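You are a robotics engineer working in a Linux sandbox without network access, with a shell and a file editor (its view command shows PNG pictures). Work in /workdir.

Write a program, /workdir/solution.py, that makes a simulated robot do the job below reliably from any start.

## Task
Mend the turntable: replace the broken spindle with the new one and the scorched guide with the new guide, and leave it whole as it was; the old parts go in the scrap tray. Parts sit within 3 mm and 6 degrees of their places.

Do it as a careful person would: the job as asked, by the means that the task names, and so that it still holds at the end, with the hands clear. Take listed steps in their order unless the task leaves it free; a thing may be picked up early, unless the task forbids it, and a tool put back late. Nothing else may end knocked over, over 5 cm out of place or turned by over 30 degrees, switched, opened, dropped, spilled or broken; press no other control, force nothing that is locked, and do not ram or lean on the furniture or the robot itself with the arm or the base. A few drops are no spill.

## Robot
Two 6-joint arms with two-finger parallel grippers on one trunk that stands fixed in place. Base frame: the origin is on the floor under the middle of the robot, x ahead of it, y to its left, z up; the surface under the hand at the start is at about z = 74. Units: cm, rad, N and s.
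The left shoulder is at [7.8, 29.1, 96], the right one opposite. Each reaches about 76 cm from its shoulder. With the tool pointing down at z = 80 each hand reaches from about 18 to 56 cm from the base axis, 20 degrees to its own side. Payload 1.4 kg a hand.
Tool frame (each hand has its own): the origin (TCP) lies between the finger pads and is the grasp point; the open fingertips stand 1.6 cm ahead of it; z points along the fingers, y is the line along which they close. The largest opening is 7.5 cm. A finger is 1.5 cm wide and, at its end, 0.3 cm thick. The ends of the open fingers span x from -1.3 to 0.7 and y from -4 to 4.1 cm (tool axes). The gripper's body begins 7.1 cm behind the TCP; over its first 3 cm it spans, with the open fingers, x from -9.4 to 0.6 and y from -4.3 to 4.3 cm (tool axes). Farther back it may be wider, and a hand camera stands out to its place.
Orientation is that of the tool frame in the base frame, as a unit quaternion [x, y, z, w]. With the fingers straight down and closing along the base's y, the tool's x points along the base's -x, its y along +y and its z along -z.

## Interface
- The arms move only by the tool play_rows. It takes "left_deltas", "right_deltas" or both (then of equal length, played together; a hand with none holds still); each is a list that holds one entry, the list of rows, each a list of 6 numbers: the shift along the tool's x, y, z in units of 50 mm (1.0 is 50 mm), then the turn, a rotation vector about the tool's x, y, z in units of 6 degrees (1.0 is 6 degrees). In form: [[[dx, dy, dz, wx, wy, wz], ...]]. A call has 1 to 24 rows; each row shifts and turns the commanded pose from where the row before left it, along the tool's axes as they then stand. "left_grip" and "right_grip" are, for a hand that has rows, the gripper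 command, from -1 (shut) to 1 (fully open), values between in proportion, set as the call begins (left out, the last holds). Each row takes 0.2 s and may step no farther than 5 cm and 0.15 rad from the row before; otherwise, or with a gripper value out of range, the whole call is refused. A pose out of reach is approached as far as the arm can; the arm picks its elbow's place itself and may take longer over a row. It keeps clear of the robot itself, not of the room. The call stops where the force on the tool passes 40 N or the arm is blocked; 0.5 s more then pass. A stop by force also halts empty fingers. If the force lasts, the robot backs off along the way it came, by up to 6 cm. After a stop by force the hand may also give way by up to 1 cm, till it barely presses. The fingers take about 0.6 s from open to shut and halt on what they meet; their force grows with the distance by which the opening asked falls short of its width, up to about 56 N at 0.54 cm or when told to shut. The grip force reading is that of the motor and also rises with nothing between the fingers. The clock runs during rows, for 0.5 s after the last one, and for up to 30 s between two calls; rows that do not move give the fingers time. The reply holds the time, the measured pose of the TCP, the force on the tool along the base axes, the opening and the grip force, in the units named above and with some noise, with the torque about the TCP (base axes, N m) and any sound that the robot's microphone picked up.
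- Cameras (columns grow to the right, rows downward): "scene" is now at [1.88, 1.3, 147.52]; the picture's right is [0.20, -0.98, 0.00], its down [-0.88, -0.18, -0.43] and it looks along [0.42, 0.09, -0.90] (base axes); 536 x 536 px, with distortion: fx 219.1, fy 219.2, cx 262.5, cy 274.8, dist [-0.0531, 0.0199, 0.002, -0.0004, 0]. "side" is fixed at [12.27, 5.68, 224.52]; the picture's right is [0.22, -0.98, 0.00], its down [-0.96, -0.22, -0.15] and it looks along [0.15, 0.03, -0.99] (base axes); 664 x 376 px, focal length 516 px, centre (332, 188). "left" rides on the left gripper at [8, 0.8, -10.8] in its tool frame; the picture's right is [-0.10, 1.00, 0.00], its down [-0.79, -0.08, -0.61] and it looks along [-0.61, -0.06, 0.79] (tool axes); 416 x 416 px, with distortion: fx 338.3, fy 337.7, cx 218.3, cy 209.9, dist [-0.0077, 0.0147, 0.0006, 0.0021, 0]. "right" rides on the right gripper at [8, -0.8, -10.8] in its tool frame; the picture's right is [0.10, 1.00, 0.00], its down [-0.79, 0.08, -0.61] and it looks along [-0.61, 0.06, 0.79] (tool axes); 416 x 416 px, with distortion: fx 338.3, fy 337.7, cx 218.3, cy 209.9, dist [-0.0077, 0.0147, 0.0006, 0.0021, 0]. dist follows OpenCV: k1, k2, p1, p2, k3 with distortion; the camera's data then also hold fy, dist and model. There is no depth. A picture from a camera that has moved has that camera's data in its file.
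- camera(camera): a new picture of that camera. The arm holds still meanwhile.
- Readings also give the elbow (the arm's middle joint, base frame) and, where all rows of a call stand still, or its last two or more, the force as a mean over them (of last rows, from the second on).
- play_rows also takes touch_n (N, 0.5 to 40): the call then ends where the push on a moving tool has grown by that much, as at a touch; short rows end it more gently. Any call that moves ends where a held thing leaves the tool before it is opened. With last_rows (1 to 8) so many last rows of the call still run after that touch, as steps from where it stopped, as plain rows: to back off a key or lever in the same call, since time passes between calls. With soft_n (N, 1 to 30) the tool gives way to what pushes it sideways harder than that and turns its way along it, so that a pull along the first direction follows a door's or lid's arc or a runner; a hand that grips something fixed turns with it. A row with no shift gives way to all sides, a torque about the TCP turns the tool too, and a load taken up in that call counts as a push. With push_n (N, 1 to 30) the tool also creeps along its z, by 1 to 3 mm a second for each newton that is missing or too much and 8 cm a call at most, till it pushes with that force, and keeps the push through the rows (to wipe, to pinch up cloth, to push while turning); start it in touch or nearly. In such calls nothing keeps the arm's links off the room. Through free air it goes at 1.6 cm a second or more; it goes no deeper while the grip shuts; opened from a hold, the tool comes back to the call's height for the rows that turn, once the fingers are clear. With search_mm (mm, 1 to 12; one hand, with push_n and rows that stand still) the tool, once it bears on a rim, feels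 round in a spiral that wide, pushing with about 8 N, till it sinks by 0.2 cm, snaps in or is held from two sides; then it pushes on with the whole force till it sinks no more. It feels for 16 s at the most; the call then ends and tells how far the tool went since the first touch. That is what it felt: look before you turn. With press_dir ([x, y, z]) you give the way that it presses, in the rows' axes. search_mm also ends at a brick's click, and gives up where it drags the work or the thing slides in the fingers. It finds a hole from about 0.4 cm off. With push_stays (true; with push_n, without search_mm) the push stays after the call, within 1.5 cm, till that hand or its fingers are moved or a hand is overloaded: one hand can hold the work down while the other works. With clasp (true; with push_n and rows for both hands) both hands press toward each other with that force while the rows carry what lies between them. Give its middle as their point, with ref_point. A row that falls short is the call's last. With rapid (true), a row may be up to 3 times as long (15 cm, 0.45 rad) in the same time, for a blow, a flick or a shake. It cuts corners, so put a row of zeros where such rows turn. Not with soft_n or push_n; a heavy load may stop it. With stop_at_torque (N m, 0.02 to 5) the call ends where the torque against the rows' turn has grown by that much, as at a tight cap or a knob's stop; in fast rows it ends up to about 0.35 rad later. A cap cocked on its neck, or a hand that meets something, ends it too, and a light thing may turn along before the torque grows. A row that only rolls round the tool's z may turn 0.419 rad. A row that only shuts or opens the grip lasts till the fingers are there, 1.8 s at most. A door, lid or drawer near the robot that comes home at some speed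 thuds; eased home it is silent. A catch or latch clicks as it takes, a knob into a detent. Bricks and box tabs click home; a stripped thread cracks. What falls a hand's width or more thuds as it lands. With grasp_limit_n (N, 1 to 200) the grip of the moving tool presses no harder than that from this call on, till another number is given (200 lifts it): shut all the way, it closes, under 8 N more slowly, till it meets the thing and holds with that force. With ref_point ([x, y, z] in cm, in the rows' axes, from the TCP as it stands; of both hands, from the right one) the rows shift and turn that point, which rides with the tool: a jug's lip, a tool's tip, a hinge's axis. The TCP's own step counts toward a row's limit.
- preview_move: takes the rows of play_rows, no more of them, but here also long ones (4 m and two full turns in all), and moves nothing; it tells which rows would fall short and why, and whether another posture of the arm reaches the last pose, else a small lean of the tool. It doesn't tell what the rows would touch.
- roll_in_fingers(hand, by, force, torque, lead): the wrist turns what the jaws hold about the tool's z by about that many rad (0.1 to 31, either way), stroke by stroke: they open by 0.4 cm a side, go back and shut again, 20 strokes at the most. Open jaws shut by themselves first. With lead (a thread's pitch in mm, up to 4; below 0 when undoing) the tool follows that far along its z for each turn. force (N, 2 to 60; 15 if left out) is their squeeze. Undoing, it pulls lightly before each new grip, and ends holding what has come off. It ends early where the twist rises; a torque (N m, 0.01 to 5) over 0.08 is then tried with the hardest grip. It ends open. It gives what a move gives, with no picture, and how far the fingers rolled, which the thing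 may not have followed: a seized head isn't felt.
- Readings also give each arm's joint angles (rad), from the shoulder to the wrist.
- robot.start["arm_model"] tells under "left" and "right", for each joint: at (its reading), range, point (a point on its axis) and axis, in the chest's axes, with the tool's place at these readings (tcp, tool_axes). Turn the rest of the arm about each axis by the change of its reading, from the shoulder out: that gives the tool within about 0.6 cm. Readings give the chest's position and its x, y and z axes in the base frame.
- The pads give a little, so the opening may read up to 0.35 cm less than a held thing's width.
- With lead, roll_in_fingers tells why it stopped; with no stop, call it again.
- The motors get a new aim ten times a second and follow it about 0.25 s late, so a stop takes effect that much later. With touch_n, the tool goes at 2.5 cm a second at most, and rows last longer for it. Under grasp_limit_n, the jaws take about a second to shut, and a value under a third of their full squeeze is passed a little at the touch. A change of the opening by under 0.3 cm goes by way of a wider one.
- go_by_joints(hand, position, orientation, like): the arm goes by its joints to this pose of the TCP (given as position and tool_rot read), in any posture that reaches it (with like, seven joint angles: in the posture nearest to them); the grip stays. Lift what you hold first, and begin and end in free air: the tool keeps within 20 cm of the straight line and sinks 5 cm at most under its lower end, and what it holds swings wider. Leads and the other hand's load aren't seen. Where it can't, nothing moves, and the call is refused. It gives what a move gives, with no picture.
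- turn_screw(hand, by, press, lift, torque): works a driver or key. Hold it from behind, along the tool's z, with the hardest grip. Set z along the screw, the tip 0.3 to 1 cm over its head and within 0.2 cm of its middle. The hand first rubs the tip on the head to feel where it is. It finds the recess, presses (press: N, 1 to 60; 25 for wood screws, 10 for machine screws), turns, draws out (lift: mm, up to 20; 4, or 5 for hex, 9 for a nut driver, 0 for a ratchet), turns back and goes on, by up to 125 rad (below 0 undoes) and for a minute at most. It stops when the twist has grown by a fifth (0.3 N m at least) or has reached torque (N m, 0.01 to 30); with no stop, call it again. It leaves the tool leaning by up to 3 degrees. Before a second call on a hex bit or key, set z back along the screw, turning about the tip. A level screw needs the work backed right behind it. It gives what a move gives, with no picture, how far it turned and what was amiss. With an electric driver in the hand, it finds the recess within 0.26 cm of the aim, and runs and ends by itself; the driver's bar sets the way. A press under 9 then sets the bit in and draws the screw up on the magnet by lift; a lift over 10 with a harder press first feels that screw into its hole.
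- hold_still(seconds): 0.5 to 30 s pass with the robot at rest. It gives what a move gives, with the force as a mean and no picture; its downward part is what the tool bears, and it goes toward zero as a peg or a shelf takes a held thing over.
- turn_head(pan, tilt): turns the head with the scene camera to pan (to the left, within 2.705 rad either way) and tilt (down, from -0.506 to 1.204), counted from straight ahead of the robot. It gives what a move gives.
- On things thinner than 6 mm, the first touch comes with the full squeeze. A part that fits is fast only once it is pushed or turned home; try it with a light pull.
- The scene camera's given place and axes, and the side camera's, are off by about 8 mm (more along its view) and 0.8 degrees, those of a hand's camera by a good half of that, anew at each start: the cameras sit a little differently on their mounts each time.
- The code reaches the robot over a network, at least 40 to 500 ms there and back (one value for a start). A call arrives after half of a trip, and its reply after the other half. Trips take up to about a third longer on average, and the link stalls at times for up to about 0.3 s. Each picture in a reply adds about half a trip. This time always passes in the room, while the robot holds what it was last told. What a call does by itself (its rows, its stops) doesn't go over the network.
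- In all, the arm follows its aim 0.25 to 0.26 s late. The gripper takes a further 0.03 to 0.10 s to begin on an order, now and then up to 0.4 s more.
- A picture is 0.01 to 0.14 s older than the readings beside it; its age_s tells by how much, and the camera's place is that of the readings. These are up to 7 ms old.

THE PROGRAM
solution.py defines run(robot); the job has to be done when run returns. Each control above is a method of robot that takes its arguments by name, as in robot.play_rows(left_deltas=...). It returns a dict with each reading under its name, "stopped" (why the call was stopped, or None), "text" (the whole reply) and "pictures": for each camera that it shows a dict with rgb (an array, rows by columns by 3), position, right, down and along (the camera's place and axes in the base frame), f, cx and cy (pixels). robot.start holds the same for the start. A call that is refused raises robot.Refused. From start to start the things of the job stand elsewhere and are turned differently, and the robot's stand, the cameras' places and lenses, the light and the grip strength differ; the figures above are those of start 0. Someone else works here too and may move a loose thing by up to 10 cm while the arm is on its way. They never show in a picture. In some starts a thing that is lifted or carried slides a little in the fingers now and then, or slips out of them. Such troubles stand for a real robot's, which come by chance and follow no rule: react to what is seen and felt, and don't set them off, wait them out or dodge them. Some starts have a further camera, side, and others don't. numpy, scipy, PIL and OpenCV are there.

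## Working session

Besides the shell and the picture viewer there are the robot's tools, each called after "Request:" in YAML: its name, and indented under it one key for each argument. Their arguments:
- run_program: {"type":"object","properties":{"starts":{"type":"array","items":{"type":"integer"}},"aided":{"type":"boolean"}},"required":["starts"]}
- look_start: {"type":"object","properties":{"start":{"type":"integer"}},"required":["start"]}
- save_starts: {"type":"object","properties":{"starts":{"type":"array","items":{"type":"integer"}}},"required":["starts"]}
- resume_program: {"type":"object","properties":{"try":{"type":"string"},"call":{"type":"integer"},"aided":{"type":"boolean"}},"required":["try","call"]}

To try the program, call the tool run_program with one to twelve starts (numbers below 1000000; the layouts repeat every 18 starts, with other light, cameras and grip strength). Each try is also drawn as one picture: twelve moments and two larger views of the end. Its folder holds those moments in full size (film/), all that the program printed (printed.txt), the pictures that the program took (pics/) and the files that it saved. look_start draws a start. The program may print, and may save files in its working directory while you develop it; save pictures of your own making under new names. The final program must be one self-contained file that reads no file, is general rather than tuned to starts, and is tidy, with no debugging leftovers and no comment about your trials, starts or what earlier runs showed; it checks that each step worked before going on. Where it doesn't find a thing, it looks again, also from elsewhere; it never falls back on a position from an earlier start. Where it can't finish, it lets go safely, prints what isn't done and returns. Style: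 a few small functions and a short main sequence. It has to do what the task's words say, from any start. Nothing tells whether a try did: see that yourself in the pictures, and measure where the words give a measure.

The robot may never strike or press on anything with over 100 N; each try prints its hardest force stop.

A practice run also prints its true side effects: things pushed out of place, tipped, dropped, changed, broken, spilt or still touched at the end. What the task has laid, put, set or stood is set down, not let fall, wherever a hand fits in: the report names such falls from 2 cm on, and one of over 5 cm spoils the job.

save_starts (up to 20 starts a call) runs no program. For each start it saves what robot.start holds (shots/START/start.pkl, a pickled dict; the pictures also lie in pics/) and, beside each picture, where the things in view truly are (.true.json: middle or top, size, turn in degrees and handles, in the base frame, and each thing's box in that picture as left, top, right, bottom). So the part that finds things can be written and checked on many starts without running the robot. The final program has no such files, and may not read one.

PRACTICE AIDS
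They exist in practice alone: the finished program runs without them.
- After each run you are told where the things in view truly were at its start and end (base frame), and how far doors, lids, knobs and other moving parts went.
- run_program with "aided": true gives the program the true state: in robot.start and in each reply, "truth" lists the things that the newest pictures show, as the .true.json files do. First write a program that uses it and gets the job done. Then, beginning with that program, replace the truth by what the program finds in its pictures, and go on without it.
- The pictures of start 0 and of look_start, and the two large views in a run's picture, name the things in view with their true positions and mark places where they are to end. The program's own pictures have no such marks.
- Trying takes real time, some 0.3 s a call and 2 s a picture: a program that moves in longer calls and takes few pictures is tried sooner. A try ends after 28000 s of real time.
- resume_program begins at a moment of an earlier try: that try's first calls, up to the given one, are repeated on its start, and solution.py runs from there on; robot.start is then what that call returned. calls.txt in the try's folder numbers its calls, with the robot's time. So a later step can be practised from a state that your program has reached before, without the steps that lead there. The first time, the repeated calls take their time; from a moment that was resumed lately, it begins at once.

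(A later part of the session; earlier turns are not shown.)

View /workdir/runs/062_start168/film.png

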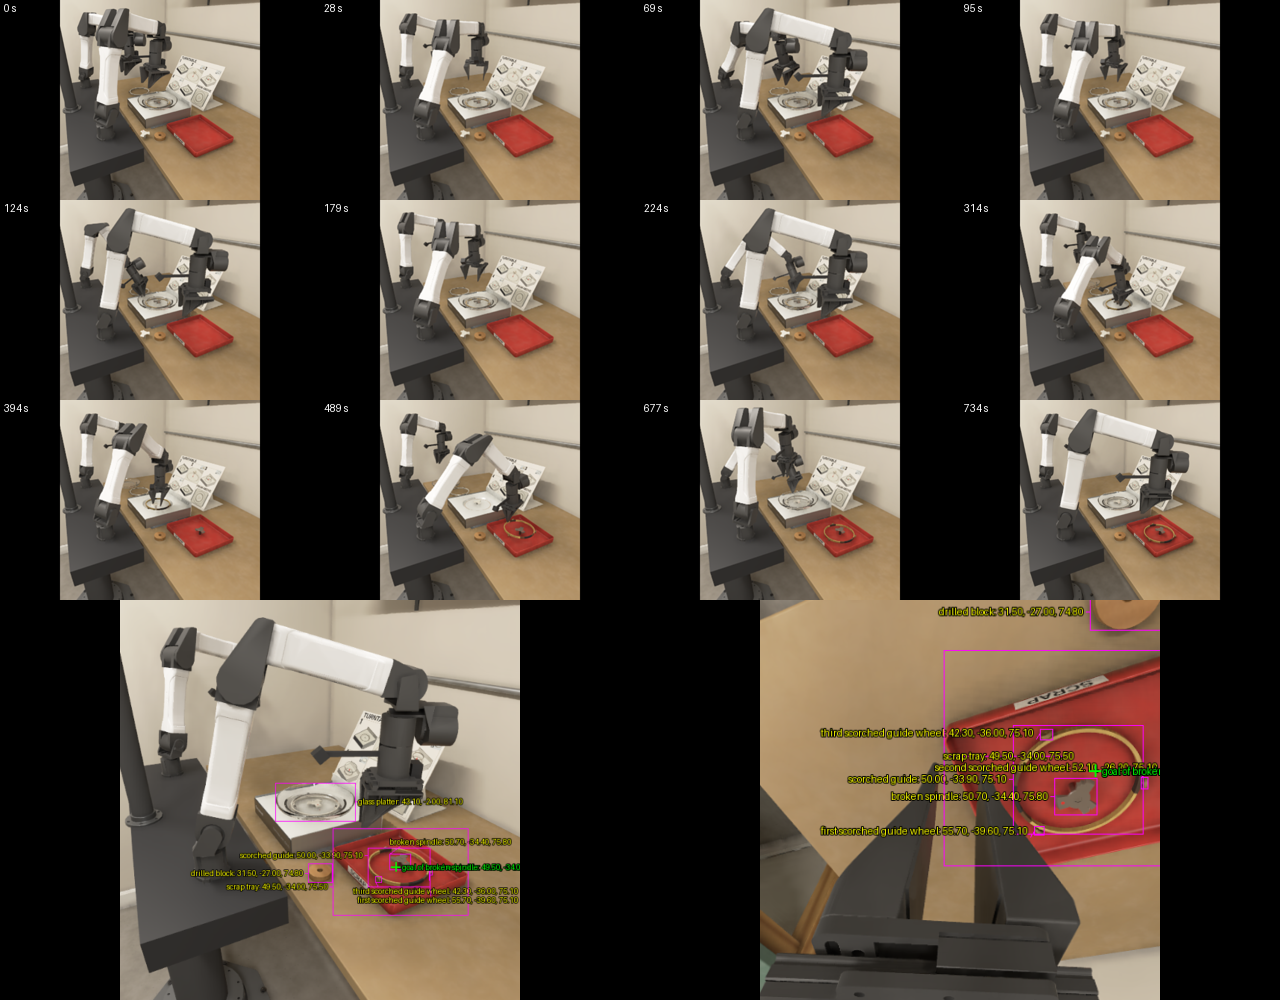

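```bash
cd /workdir && cat src/a_geometry.py src/b_fit.py src/c_shapes.py src/d_kinematics.py src/e_belief.py
```

```text
# ---------------------------------------------------------------- poses (cm, rad)

UP = np.array([0.0, 0.0, 1.0])
FINGERS_DOWN = np.diag([-1.0, 1.0, -1.0, 1.0])
inv = np.linalg.inv
norm = np.linalg.norm
rad = np.radians


def shift(*xyz):
    pose = np.eye(4)
    pose[:3, 3] = np.hstack(xyz)
    return pose


def up(height):
    return shift(0, 0, height)


def turn(axis, angle):
    return from_twist(np.r_[0, 0, 0, np.eye(3)["xyz".index(axis)] * angle])


def from_twist(twist):
    """The pose of a shift (first three numbers) and a rotation vector (last three)."""
    pose = shift(twist[:3])
    pose[:3, :3] = cv2.Rodrigues(np.array(twist[3:], float))[0]
    return pose


def to_twist(pose):
    return np.r_[pose[:3, 3], Rotation.from_matrix(pose[:3, :3]).as_rotvec()]


def apply(pose, points):
    return np.asarray(points, float) @ pose[:3, :3].T + pose[:3, 3]


def between(start, end, share):
    return start @ from_twist(to_twist(inv(start) @ end) * share)


def near(pose, other, cm, degrees):
    error = to_twist(inv(pose) @ other)
    return norm(error[:3]) < cm and norm(error[3:]) < rad(degrees)


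def spins(pose, *degrees):
    """The pose turned about the vertical by each angle of a range."""
    return [shift(pose[:3, 3]) @ turn("z", rad(angle)) @ shift(-pose[:3, 3]) @ pose for angle in range(*degrees)]


def adjoint(pose):
    """Maps a small twist in the pose's own frame to the frame in which the pose is given."""
    rotation = pose[:3, :3]
    return np.block([[rotation, np.cross(pose[:3, 3], rotation.T).T], [np.zeros((3, 3)), rotation]])


def spread(cm, degrees):
    """Covariance of a twist; each argument is one standard deviation or one for each axis."""
    return np.diag(np.r_[np.ones(3) * cm, np.ones(3) * rad(degrees)] ** 2)


def wrap(angle, period=2 * np.pi):
    return (angle + period / 2) % period - period / 2


def heading(vector):
    return np.arctan2(vector[1], vector[0])


def tilt(pose):
    return np.arccos(np.clip(pose[2, 2], -1, 1))


def yaw(pose):
    return np.arctan2(pose[1, 0] - pose[0, 1], pose[0, 0] + pose[1, 1])


def circle(radius, z, count=72, start=0.0, end=2 * np.pi):
    angles = np.linspace(start, end, count + 1)
    return np.c_[radius * np.cos(angles), radius * np.sin(angles), np.full(count + 1, z)]


# ---------------------------------------------------------------- pictures and outline fitting

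BRIGHT, PALE, RED, WARM, COLD, DARK, ANY = range(7)
EDGE_NOISE, LEAST_RISE = 1.5, 0.04
Outline = namedtuple("Outline", "points tangents channels")
Fit = namedtuple("Fit", "pose covariance share count")


def outline(corners, channel, step=0.5):
    """Edge samples along a path whose left side, as the camera sees it, is higher in the channel."""
    corners = np.array(corners, float)
    sides = np.diff(corners, axis=0)
    lengths = norm(sides, axis=1)
    counts = np.maximum(1, np.round(lengths / step).astype(int))
    which = np.repeat(np.arange(len(sides)), counts)
    shares = (np.cumsum(counts)[which] - np.arange(len(which)) - 0.5) / counts[which]
    return Outline(corners[which] + shares[:, None] * sides[which], sides[which] / lengths[which, None],
                   np.full(len(which), channel))


def joined(*outlines):
    return Outline(*map(np.concatenate, zip(*outlines)))


def only(edges, keep):
    return Outline(*(field[keep] for field in edges))


def sample(image, pixels):
    if not pixels.size:
        return np.zeros(pixels.shape[:2] + image.shape[2:], np.float32)
    return cv2.remap(image, pixels.astype(np.float32), None, cv2.INTER_LINEAR, borderMode=cv2.BORDER_REPLICATE)


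def strength(difference):
    """A difference of colours counts whichever way it goes."""
    return norm(difference, axis=2) if difference.ndim == 3 else difference


def silhouette(eye, pieces, channel, step, hiding=()):
    """The outline of convex pieces as seen from the eye, but for what other pieces hide or touch."""
    ahead = -eye / norm(eye)
    right = np.cross(ahead, np.eye(3)[np.abs(ahead).argmin()])
    axes = np.array([right, np.cross(ahead, right)]).T / norm(right)

    def flat(points):
        return (points - eye) @ axes / np.maximum((points - eye) @ ahead, 0.5)[:, None]

    scale = 190 / np.abs(flat(np.concatenate([*pieces, *hiding]))).max()
    filled, outlines = np.zeros((400, 400), np.uint8), []
    for piece in [*pieces, *hiding]:
        corners = np.round(16 * (200 + scale * flat(piece))).astype(np.int32)
        hull = cv2.convexHull(corners, clockwise=True, returnPoints=False)[:, 0]
        cv2.fillConvexPoly(filled, corners[hull], 1, shift=4)
        outlines.append(outline(piece[np.r_[hull, hull[0]]], channel, step))
    edges = joined(*outlines[:len(pieces)])
    along = flat(edges.points + 0.01 * edges.tangents) - flat(edges.points)
    outward = np.c_[-along[:, 1], along[:, 0]] / (norm(along, axis=1, keepdims=True) + 1e-12)
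    columns, rows = np.round(200 + scale * flat(edges.points) + 3 * outward).astype(int).T
    return only(edges, filled[rows, columns] == 0)


class Picture:
    """One camera picture, with the camera's pose and a mask of what the hand leaves free."""

    def __init__(self, shot, camera=None):
        self.camera = camera
        self.rgb = np.asarray(shot["rgb"], np.float32)
        self.focal = np.array([shot["f"], shot.get("fy", shot["f"])])
        self.centre = np.array([shot["cx"], shot["cy"]])
        self.distortion = np.array(shot.get("dist", np.zeros(5)), float)
        self.pose = shift(shot["position"])
        self.pose[:3, :3] = Rotation.from_matrix(np.c_[shot["right"], shot["down"], shot["along"]]).as_matrix()
        self.free = np.zeros(self.rgb.shape[:2], np.float32)
        self.free[3:-3, 3:-3] = 1
        smooth = cv2.GaussianBlur(self.rgb, (0, 0), 0.7) / 128
        red, green, blue = cv2.split(smooth)
        warmth = (red - blue) / (red + blue + 0.1)
        self.channels = {BRIGHT: smooth.mean(2), PALE: blue, DARK: -red, ANY: 0.6 * smooth,
                         RED: np.log((red + 0.1) / (green + 0.1)), WARM: warmth, COLD: -1.2 * warmth}

    def pixels(self, points):
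        """Where points given in the camera's frame appear."""
        depth = np.maximum(points[..., 2], 0.5)
        x, y = np.clip(points[..., 0] / depth, -3, 3), np.clip(points[..., 1] / depth, -3, 3)
        k1, k2, p1, p2, k3 = self.distortion
        r2 = np.minimum(x * x + y * y, 3.5)
        gain = 1 + r2 * (k1 + r2 * (k2 + r2 * k3))
        u = x * gain + 2 * p1 * x * y + p2 * (r2 + 2 * x * x)
        v = y * gain + 2 * p2 * x * y + p1 * (r2 + 2 * y * y)
        return np.stack([u, v], -1) * self.focal + self.centre

    def locate(self, points):
        """Where points of the room appear."""
        return self.pixels(apply(inv(self.camera.pose), points))

    def trace(self, pose, edges):
        """Pixels and normals of an outline whose pose is given in the camera's frame."""
        pixels = self.pixels(apply(pose, edges.points))
        along = self.pixels(apply(pose, edges.points + 0.05 * edges.tangents)) - pixels
        along /= norm(along, axis=1, keepdims=True) + 1e-9
        return pixels, np.c_[along[:, 1], -along[:, 0]]

    def motion(self, pose, edges, basis):
        """Pixel motion of each edge sample for each twist of the basis."""
        pixels = self.pixels(apply(pose, edges.points))
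        moved = [self.pixels(apply(pose @ from_twist(1e-3 * twist), edges.points)) for twist in basis.T]
        return (np.stack(moved, -1) - pixels[..., None]) / 1e-3

    def contrast(self, edges, pixels, normals, width):
        """Rise across the edges; pixels holds one row of places for each edge sample."""
        rise = np.zeros(pixels.shape[:2], np.float32)
        for channel in np.unique(edges.channels):
            rows = edges.channels == channel
            image, step = self.channels[channel], width * normals[rows, None]
            rise[rows] = strength(sample(image, pixels[rows] + step) - sample(image, pixels[rows] - step))
        return rise


def search_outline(picture, pose, basis, edges, free):
    """Coarse search: draws twists from the prior and keeps narrowing them to those that match best."""
    pixels, normals = picture.trace(pose, edges)
    keep = np.flatnonzero((np.abs(pixels - picture.centre) < 1.25 * picture.centre).all(1))
    if len(keep) < 8:
        return np.zeros(6)
    keep = keep[::1 + len(keep) // 160]
    edges, pixels, normals = only(edges, keep), pixels[keep], normals[keep]
    motion = picture.motion(pose, edges, basis)
    sizes, ways = np.linalg.eigh(np.einsum("nik,nil->kl", motion, motion) / len(keep))
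    sizes = np.sqrt(np.maximum(sizes, 1e-9))
    random = np.random.default_rng(0)
    tries = random.normal(size=(1500, 6)) * 1.2
    for width in np.geomspace(np.clip(sizes.max() / 3, 2, 9), 1.5, 5):
        places = pixels[:, None] + (motion @ tries.T).transpose(0, 2, 1)
        match = np.tanh(picture.contrast(edges, places, normals, width) / (3 * LEAST_RISE))
        seen = sample(free, places)
        score = (match * seen + 0.35 * (1 - seen)).mean(0) - 0.002 * (tries ** 2).sum(1)
        best = tries[np.argsort(-score)[:30]]
        jitter = random.normal(size=(900, 6)) * np.minimum(0.5, 0.6 * width / sizes) @ ways.T
        tries = np.r_[best, np.repeat(best, 30, 0) + jitter]
    return best[0]


def match_edges(picture, edges, pixels, normals, reach, free):
    """For each edge sample: the distance to the likeliest edge within reach, whether it is seen and found."""
    offsets = np.arange(-reach, reach + 0.1, 0.5)
    places = pixels[:, None] + offsets[:, None] * normals[:, None]
    along = np.c_[-normals[:, 1], normals[:, 0]][:, None]
    rise = np.mean([picture.contrast(edges, places + k * along, normals, 1.0) for k in (-1.5, 0, 1.5)], 0)
    before, here, after = rise[:, :-2], rise[:, 1:-1], rise[:, 2:]
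    peaks = (here > before) & (here >= after) & (here > LEAST_RISE) & (sample(free, places)[:, 1:-1] > 0.5)
    score = peaks * np.sqrt(np.abs(here)) * np.exp(-(offsets[1:-1] / reach) ** 2)
    best = np.arange(len(pixels)), score.argmax(1)
    bend = np.minimum(before[best] - 2 * here[best] + after[best], -1e-9)
    distance = offsets[1:-1][best[1]] + np.clip(0.25 * (before[best] - after[best]) / bend, -0.5, 0.5)
    seen = sample(free, pixels[None])[0] > 0.5
    return distance, seen, seen & peaks[best]


def refine_outline(picture, pose, basis, shape, free, state):
    for reach in (6, 4, 3, 2.5, 2, 2):
        now = pose @ from_twist(basis @ state)
        edges = shape(inv(now)[:3, 3])
        pixels, normals = picture.trace(now, edges)
        distance, seen, found = match_edges(picture, edges, pixels, normals, reach, free)
        slopes = np.einsum("ni,nik->nk", normals, picture.motion(now, edges, basis))
        step = np.zeros(6)
        for _ in range(4):
            weights = found / (1 + ((distance - slopes @ step) / (0.35 * reach)) ** 2) / EDGE_NOISE ** 2
            information = (slopes.T * weights) @ slopes
            step = np.linalg.solve(information + np.eye(6), (slopes.T * weights) @ distance - state)
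        state = state + step
    good = found & (np.abs(distance - slopes @ step) < 1.2)
    return Fit(pose @ from_twist(basis @ state), basis @ inv(information + np.eye(6)) @ basis.T,
               good.sum() / max(seen.sum(), 1), int(good.sum()))


def fit_outline(picture, pose, covariance, shape, free):
    """Fits a shape, which gives its outline for a place of the eye, near a pose in the camera's frame."""
    values, vectors = np.linalg.eigh(covariance)
    basis = vectors * np.sqrt(np.maximum(values, 1e-12))
    refine = partial(refine_outline, picture, pose, basis, shape, free)
    searched = refine(search_outline(picture, pose, basis, shape(inv(pose)[:3, 3]), free))
    direct = refine(np.zeros(6)) if searched.share < 0.85 else searched
    return direct if direct.share > searched.share + 0.08 and direct.count > searched.count else searched


def level_grid(centre, reach, cell):
    """Points of a level square; rows run along x and columns along y."""
    steps = np.arange(-round(reach / cell), round(reach / cell) + 1) * cell
    return centre + np.stack(np.meshgrid(steps, steps, 0, indexing="ij"), -1)[:, :, 0]


def likely_poses(picture, free, shape, rests, centre, reach, cell):
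    """Slides the outline of each resting pose over a level plane; gives the poses that match best."""
    eye = picture.camera.pose[:3, 3]
    rests = [shift(centre[:2], 0) @ rest for rest in rests]
    outlines = [shape(apply(inv(rest), eye)) for rest in rests]
    margin = int((max(norm(edges.points, axis=1).max() for edges in outlines) + 3) / cell)
    grid = level_grid(centre, reach + margin * cell, cell)
    pixels, size = picture.locate(grid), len(grid) - 2 * margin
    seen = cv2.erode(sample(free, pixels), np.ones((3, 3)))

    @lru_cache(None)
    def response(channel, way):
        image = cv2.GaussianBlur(sample(picture.channels[channel], pixels), (0, 0), 0.6)
        rise = np.cos(way) * cv2.Sobel(image, -1, 0, 1) + np.sin(way) * cv2.Sobel(image, -1, 1, 0)
        return np.tanh(strength(rise) / 0.6).astype(np.float32) * seen + 0.25 * (1 - seen)

    def on_plane(points):
        return (eye + (points - eye) * (centre[2] - eye[2]) / (points[:, 2:] - eye[2]) - centre)[:, :2] / cell

    scores = np.zeros((len(rests), size, size), np.float32)
    for score, rest, edges in zip(scores, rests, outlines):
        places = on_plane(apply(rest, edges.points))
        along = on_plane(apply(rest, edges.points + 0.05 * edges.tangents)) - places
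        ways = np.round(heading(along.T) / rad(15) + 6) % 24 * rad(15)
        for (i, j), channel, way in zip(np.clip(np.round(places) + margin, 0, 2 * margin).astype(int),
                                        edges.channels, ways):
            score += response(channel, way)[i:i + size, j:j + size]
        score /= len(places)
    poses = []
    for _ in range(4):
        k, i, j = np.unravel_index(scores.argmax(), scores.shape)
        poses.append(shift(grid[i + margin, j + margin] - centre) @ rests[k])
        scores[max(k - 2, 0):k + 3, max(i - 5, 0):i + 6, max(j - 5, 0):j + 6] = -1
    return poses


# ---------------------------------------------------------------- shapes

TABLE_Z = 74.0
FINGER_OUTLINE = np.array([[0.69, 2.16, -4.7], [0.69, 0.75, -1.32], [0.68, 0.27, 1.39], [0.66, 0.01, 1.38],
                           [-0.39, 0.0, 1.38], [-1.69, 0.01, 0.01], [-3.06, 0.1, -1.54]])
FINGER_HULLS = (np.r_[FINGER_OUTLINE[1:6], [[0.7, 0, -1.3]]],
                np.array([[0.7, 0.75, -1.3], [0.7, 0, -1.3], [-1.7, 0, 0], [0.7, 2.6, -5.6], [0.7, 2.6, -7.5],
                          [0.7, 0, -7.5], [-6, 0.1, -4.3], [-9, 0.3, -7.5]]))
PALM_HULL = np.array([[x, y, z] for x in (-9.4, 1.0) for y in (-9, 9) for z in (-6.3, -10)])


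def finger_outline(opening):
    path = FINGER_OUTLINE + [0, opening / 2, 0]
    return joined(outline(path[::-1], BRIGHT, 0.12), outline(path * [1, -1, 1], BRIGHT, 0.12))


def prism(points, depth):
    return np.r_[points, points - depth * UP]


def three(piece):
    return [apply(turn("z", rad(angle)), piece) for angle in (0, 120, 240)]


def blank(mask, picture, points, margin=3):
    """Clears the part of the mask that the hull of the points (camera frame) covers."""
    hull = cv2.convexHull(np.round(picture.pixels(points)).astype(np.int32))
    cv2.fillConvexPoly(mask, hull, 0)
    cv2.polylines(mask, [hull], True, 0, 2 * margin + 1)


def blank_hand(mask, picture, tool, opening, margin=3):
    blank(mask, picture, apply(tool, PALM_HULL), margin)
    blank_fingers(mask, picture, tool, opening, margin)


def blank_fingers(mask, picture, tool, opening, margin):
    for hull in FINGER_HULLS:
        for side in (1, -1):
            blank(mask, picture, apply(tool, (hull + [0, opening / 2, 0]) * [1, side, 1]), margin)


# ---------------------------------------------------------------- solids

Solid = namedtuple("Solid", "middle half rounding")


def box(x, y, z):
    return Solid(np.mean([x, y, z], 1), np.ptp([x, y, z], 1) / 2, 0.0)


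def cylinder(radius, z):
    return box((0, 0), (0, 0), z)._replace(rounding=radius)


def distances(solids, points):
    """From each point to the nearest of the solids."""
    middles, halves, roundings = map(np.array, zip(*solids))
    x, y, z = (np.abs(points[:, None] - middles) - halves).transpose(2, 0, 1)
    level = np.hypot(np.maximum(x, 0), np.maximum(y, 0)) + np.minimum(np.maximum(x, y), 0) - roundings
    return (np.hypot(np.maximum(level, 0), np.maximum(z, 0)) + np.minimum(np.maximum(level, z), 0)).min(1)


def corners(solid):
    ways = circle(1, 0, 24, 0.1, 0.1 + 2 * np.pi)
    return prism(solid.middle + np.sign(ways + UP) * solid.half + solid.rounding * ways, 2 * solid.half[2])


def balls(points, radius):
    return np.c_[points, np.full(len(points), radius)]


def placed(pose, some_balls):
    return np.c_[apply(pose, some_balls[:, :3]), some_balls[:, 3]]


def clearance(some_balls, other_balls):
    return (cdist(some_balls[:, :3], other_balls[:, :3]) - some_balls[:, 3:] - other_balls[:, 3]).min()


def in_sight(eye, points, some_balls):
    """How many of the points no ball hides from the eye."""
    rays, centres = points - eye, some_balls[:, :3] - eye
    shares = np.clip(rays @ centres.T / (rays ** 2).sum(1, keepdims=True), 0, 1)
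    return (norm(centres - shares[..., None] * rays[:, None], axis=2) > some_balls[:, 3]).all(1).sum()


def hand_balls(opening):
    finger = FINGER_BALLS + [0, opening / 2, 0, 0]
    return np.r_[finger, finger * [1, -1, 1, 1], BODY_BALLS]


FINGER_EDGES = np.array([[[0.6, 0.15, 1.25, 0.15], [0.5, 0.4, -1.3, 0.4], [0, 1.5, -7, 1.5]],
                         [[-0.35, 0.15, 1.25, 0.15], [-2.7, 0.3, -1.4, 0.3], [-8, 0.5, -7, 0.8]]])
FINGER_BALLS = np.linspace(FINGER_EDGES[:, :-1], FINGER_EDGES[:, 1:], 6).reshape(-1, 4)
BODY_BALLS = np.r_[balls([[x, y, -9.5] for x in (-7.5, -4.4, -1.3) for y in (-4.5, -1.5, 1.5, 4.5)], 2.6),
                   balls([[-4.4, 0, z] for z in (-14, -17, -20)], 4.2), [[3, 0, -12.5, 1.5], [8.8, 0, -11.8, 2.8]]]
LINK_RADIUS = 5.0
ROBOT_SOLIDS = (box((-20, 15.5), (-45, 45), (79, 92.5)), box((-20, 13), (-40, 40), (90, 160)))


# ---------------------------------------------------------------- arm kinematics

SHOULDERS = {"left": np.array([6.0, 30.0, 96.0]), "right": np.array([6.0, -30.0, 96.0])}
JOINT_AXES = "zyyyxz"
LINKS = np.array([[2, 0, 0], [0, 0, 26.4], [-6, 0, 24.5], [0, 0, 7.4], [0, 0, 0], [4.4, 0, 16.63]])
LINK_WEIGHTS = np.array([0.0, 14.0, 10.0, 6.0, 3.0, 7.0])
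JOINT_RANGES = np.array([[-2.5, -1.53, 0.6, -1.535, -1.53, -2.055], [2.5, 2.05, 3.05, 1.535, 1.53, 2.055]])


def joint_frames(angles):
    """The frames of the six joints and of the tool, seen from the shoulder."""
    frames = [np.eye(4)]
    for axis, angle, link in zip(JOINT_AXES, angles, LINKS):
        frames[-1] = frames[-1] @ turn(axis, angle)
        frames.append(frames[-1] @ shift(link))
    return np.array(frames)


def joint_angles(tool):
    """Joint angles for a tool pose seen from the shoulder; past its reach the arm comes out stretched."""
    wrist = apply(tool, -LINKS[5])
    swing = heading(wrist)
    x, y, z = (turn("z", -swing) @ tool)[:3, :3].T
    pitch = np.arctan2(z[0], z[2]) % (2 * np.pi)
    up = np.array([-np.cos(pitch), 0, np.sin(pitch)])
    out = norm(wrist[:2]) - LINKS[0, 0] - LINKS[3, 2] * np.sin(pitch)
    high = wrist[2] - LINKS[3, 2] * np.cos(pitch)
    upper, lower, span = norm(LINKS[1]), norm(LINKS[2]), np.hypot(out, high)
    cosines = np.array([upper ** 2 + span ** 2 - lower ** 2, span ** 2 - upper ** 2 - lower ** 2])
    lift, bend = np.arccos(np.clip(cosines / (2 * upper * np.array([span, lower])), -1, 1))
    shoulder, elbow = np.arctan2(out, high) - lift, bend - np.arctan2(LINKS[2, 0], LINKS[2, 2])
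    return np.array([swing, shoulder, elbow, pitch - shoulder - elbow, -np.arcsin(np.clip(z[1], -1, 1)),
                     np.arctan2(y @ up, -x @ up)])


def joint_room(angles):
    return min((angles - JOINT_RANGES[0]).min(), (JOINT_RANGES[1] - angles).min())


def within_range(angles):
    """Where the elbow cannot stretch so far, shoulder and wrist make up for it."""
    lack = max(JOINT_RANGES[0, 2] - angles[2], 0)
    return np.clip(angles + lack * np.array([0, -0.49, 1, -0.51, 0, 0]), *JOINT_RANGES)


def joint_twists(frames):
    """The twist that each joint gives, as columns, in the frame in which the frames are given."""
    axes = frames[np.arange(6), :3, ["xyz".index(axis) for axis in JOINT_AXES]]
    return np.c_[np.cross(frames[:6, :3, 3], axes), axes].T


def weight_torques(frames, point, weight):
    """Joint torques (N m) from a weight (N) at a point."""
    return joint_twists(frames).T @ np.r_[-UP, np.cross(point, -UP)] * weight / 100


def own_torques(frames):
    middles = (frames[:-1, :3, 3] + frames[1:, :3, 3]) / 2
    return sum(weight_torques(frames, middles[i], LINK_WEIGHTS[i]) * (np.arange(6) <= i) for i in range(6))


# ---------------------------------------------------------------- what is known, and how well

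class Belief:
    """One Kalman filter over the arms' errors and the poses of all things."""

    def __init__(self):
        self.mean, self.covariance = np.zeros(0), np.zeros((0, 0))

    def update(self, slopes, prior, change, posterior):
        gain = self.covariance @ slopes.T @ inv(prior)
        self.mean += gain @ change
        self.covariance -= gain @ (prior - posterior) @ gain.T
        self.covariance = (self.covariance + self.covariance.T) / 2


class Unknown:
    """Six numbers of the belief, which may stand for the error of a pose."""

    def __init__(self, belief, pose, covariance):
        self.belief, self.index = belief, slice(len(belief.mean), len(belief.mean) + 6)
        belief.mean, belief.covariance = np.pad(belief.mean, (0, 6)), np.pad(belief.covariance, (0, 6))
        self.reset(pose, covariance)

    def reset(self, pose, covariance):
        self.anchor = pose
        self.loosen(covariance, keep=0.0)

    def loosen(self, covariance, keep=1.0):
        self.belief.mean[self.index] *= keep
        self.belief.covariance[self.index] *= keep
        self.belief.covariance[:, self.index] *= keep
        self.belief.covariance[self.index, self.index] += covariance

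    @property
    def value(self):
        return self.belief.mean[self.index]

    @property
    def local(self):
        return self.anchor @ from_twist(self.value)

    def columns(self, block):
        slopes = np.zeros((6, len(self.belief.mean)))
        slopes[:, self.index] = block
        return slopes


class Thing(Unknown):
    """A thing that rests in the room or rides in the hand of its holder."""
    solids, balls, share, clear = (), np.zeros((0, 4)), 0.6, False

    def __init__(self, belief, name):
        super().__init__(belief, np.eye(4), spread(0, 0))
        self.name, self.holder, self.known = name, None, False

    def put(self, pose, covariance, holder=None):
        self.holder, self.known = holder, True
        self.reset(inv(holder.pose) @ pose if holder else pose, covariance)

    def shapes(self):
        """Functions that give the outline for a place of the eye, to be tried in turn."""
        return (self.shape,)

    def stances(self):
        """Lists of the poses in which it may rest on a surface, to be tried in turn."""
        return (self.rests,)

    def orient(self, picture):
        """Settles how the thing is turned where its outline leaves that open."""
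        return True

    def spin(self, angle):
        """Turns the thing's frame about its axis and keeps what is known of its place."""
        change, belief = adjoint(turn("z", -angle)), self.belief
        self.anchor = self.anchor @ turn("z", angle)
        belief.mean[self.index] = change @ self.value
        belief.covariance[self.index] = change @ belief.covariance[self.index]
        belief.covariance[:, self.index] = belief.covariance[:, self.index] @ change.T

    @property
    def pose(self):
        return self.holder.pose @ self.local if self.holder else self.local

    @property
    def point(self):
        return self.pose[:3, 3]

    def slopes(self):
        return self.columns(adjoint(self.pose)) + (self.holder.slopes() if self.holder else 0)


def measure(picture, thing, shape, free):
    """Fits an outline near where the thing is believed to be; gives the fit and the filter's update."""
    slopes = adjoint(inv(thing.pose)) @ (thing.slopes() - picture.camera.slopes())
    prior = slopes @ thing.belief.covariance @ slopes.T + spread(0.02, 0.1)
    expected = inv(picture.camera.pose) @ thing.pose
    fit = fit_outline(picture, expected, prior, shape, free)
    return fit, (slopes, prior, to_twist(inv(expected) @ fit.pose), fit.covariance)


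def observe(picture, thing, shape, free):
    """Takes the picture into the belief if it shows the thing about where it should be."""
    fit, (slopes, prior, change, posterior) = measure(picture, thing, shape, free)
    seen = fit.share > thing.share and fit.count > 20 and change @ inv(prior) @ change < 35
    if seen:
        thing.belief.update(slopes, prior, change, posterior)
    return seen
```

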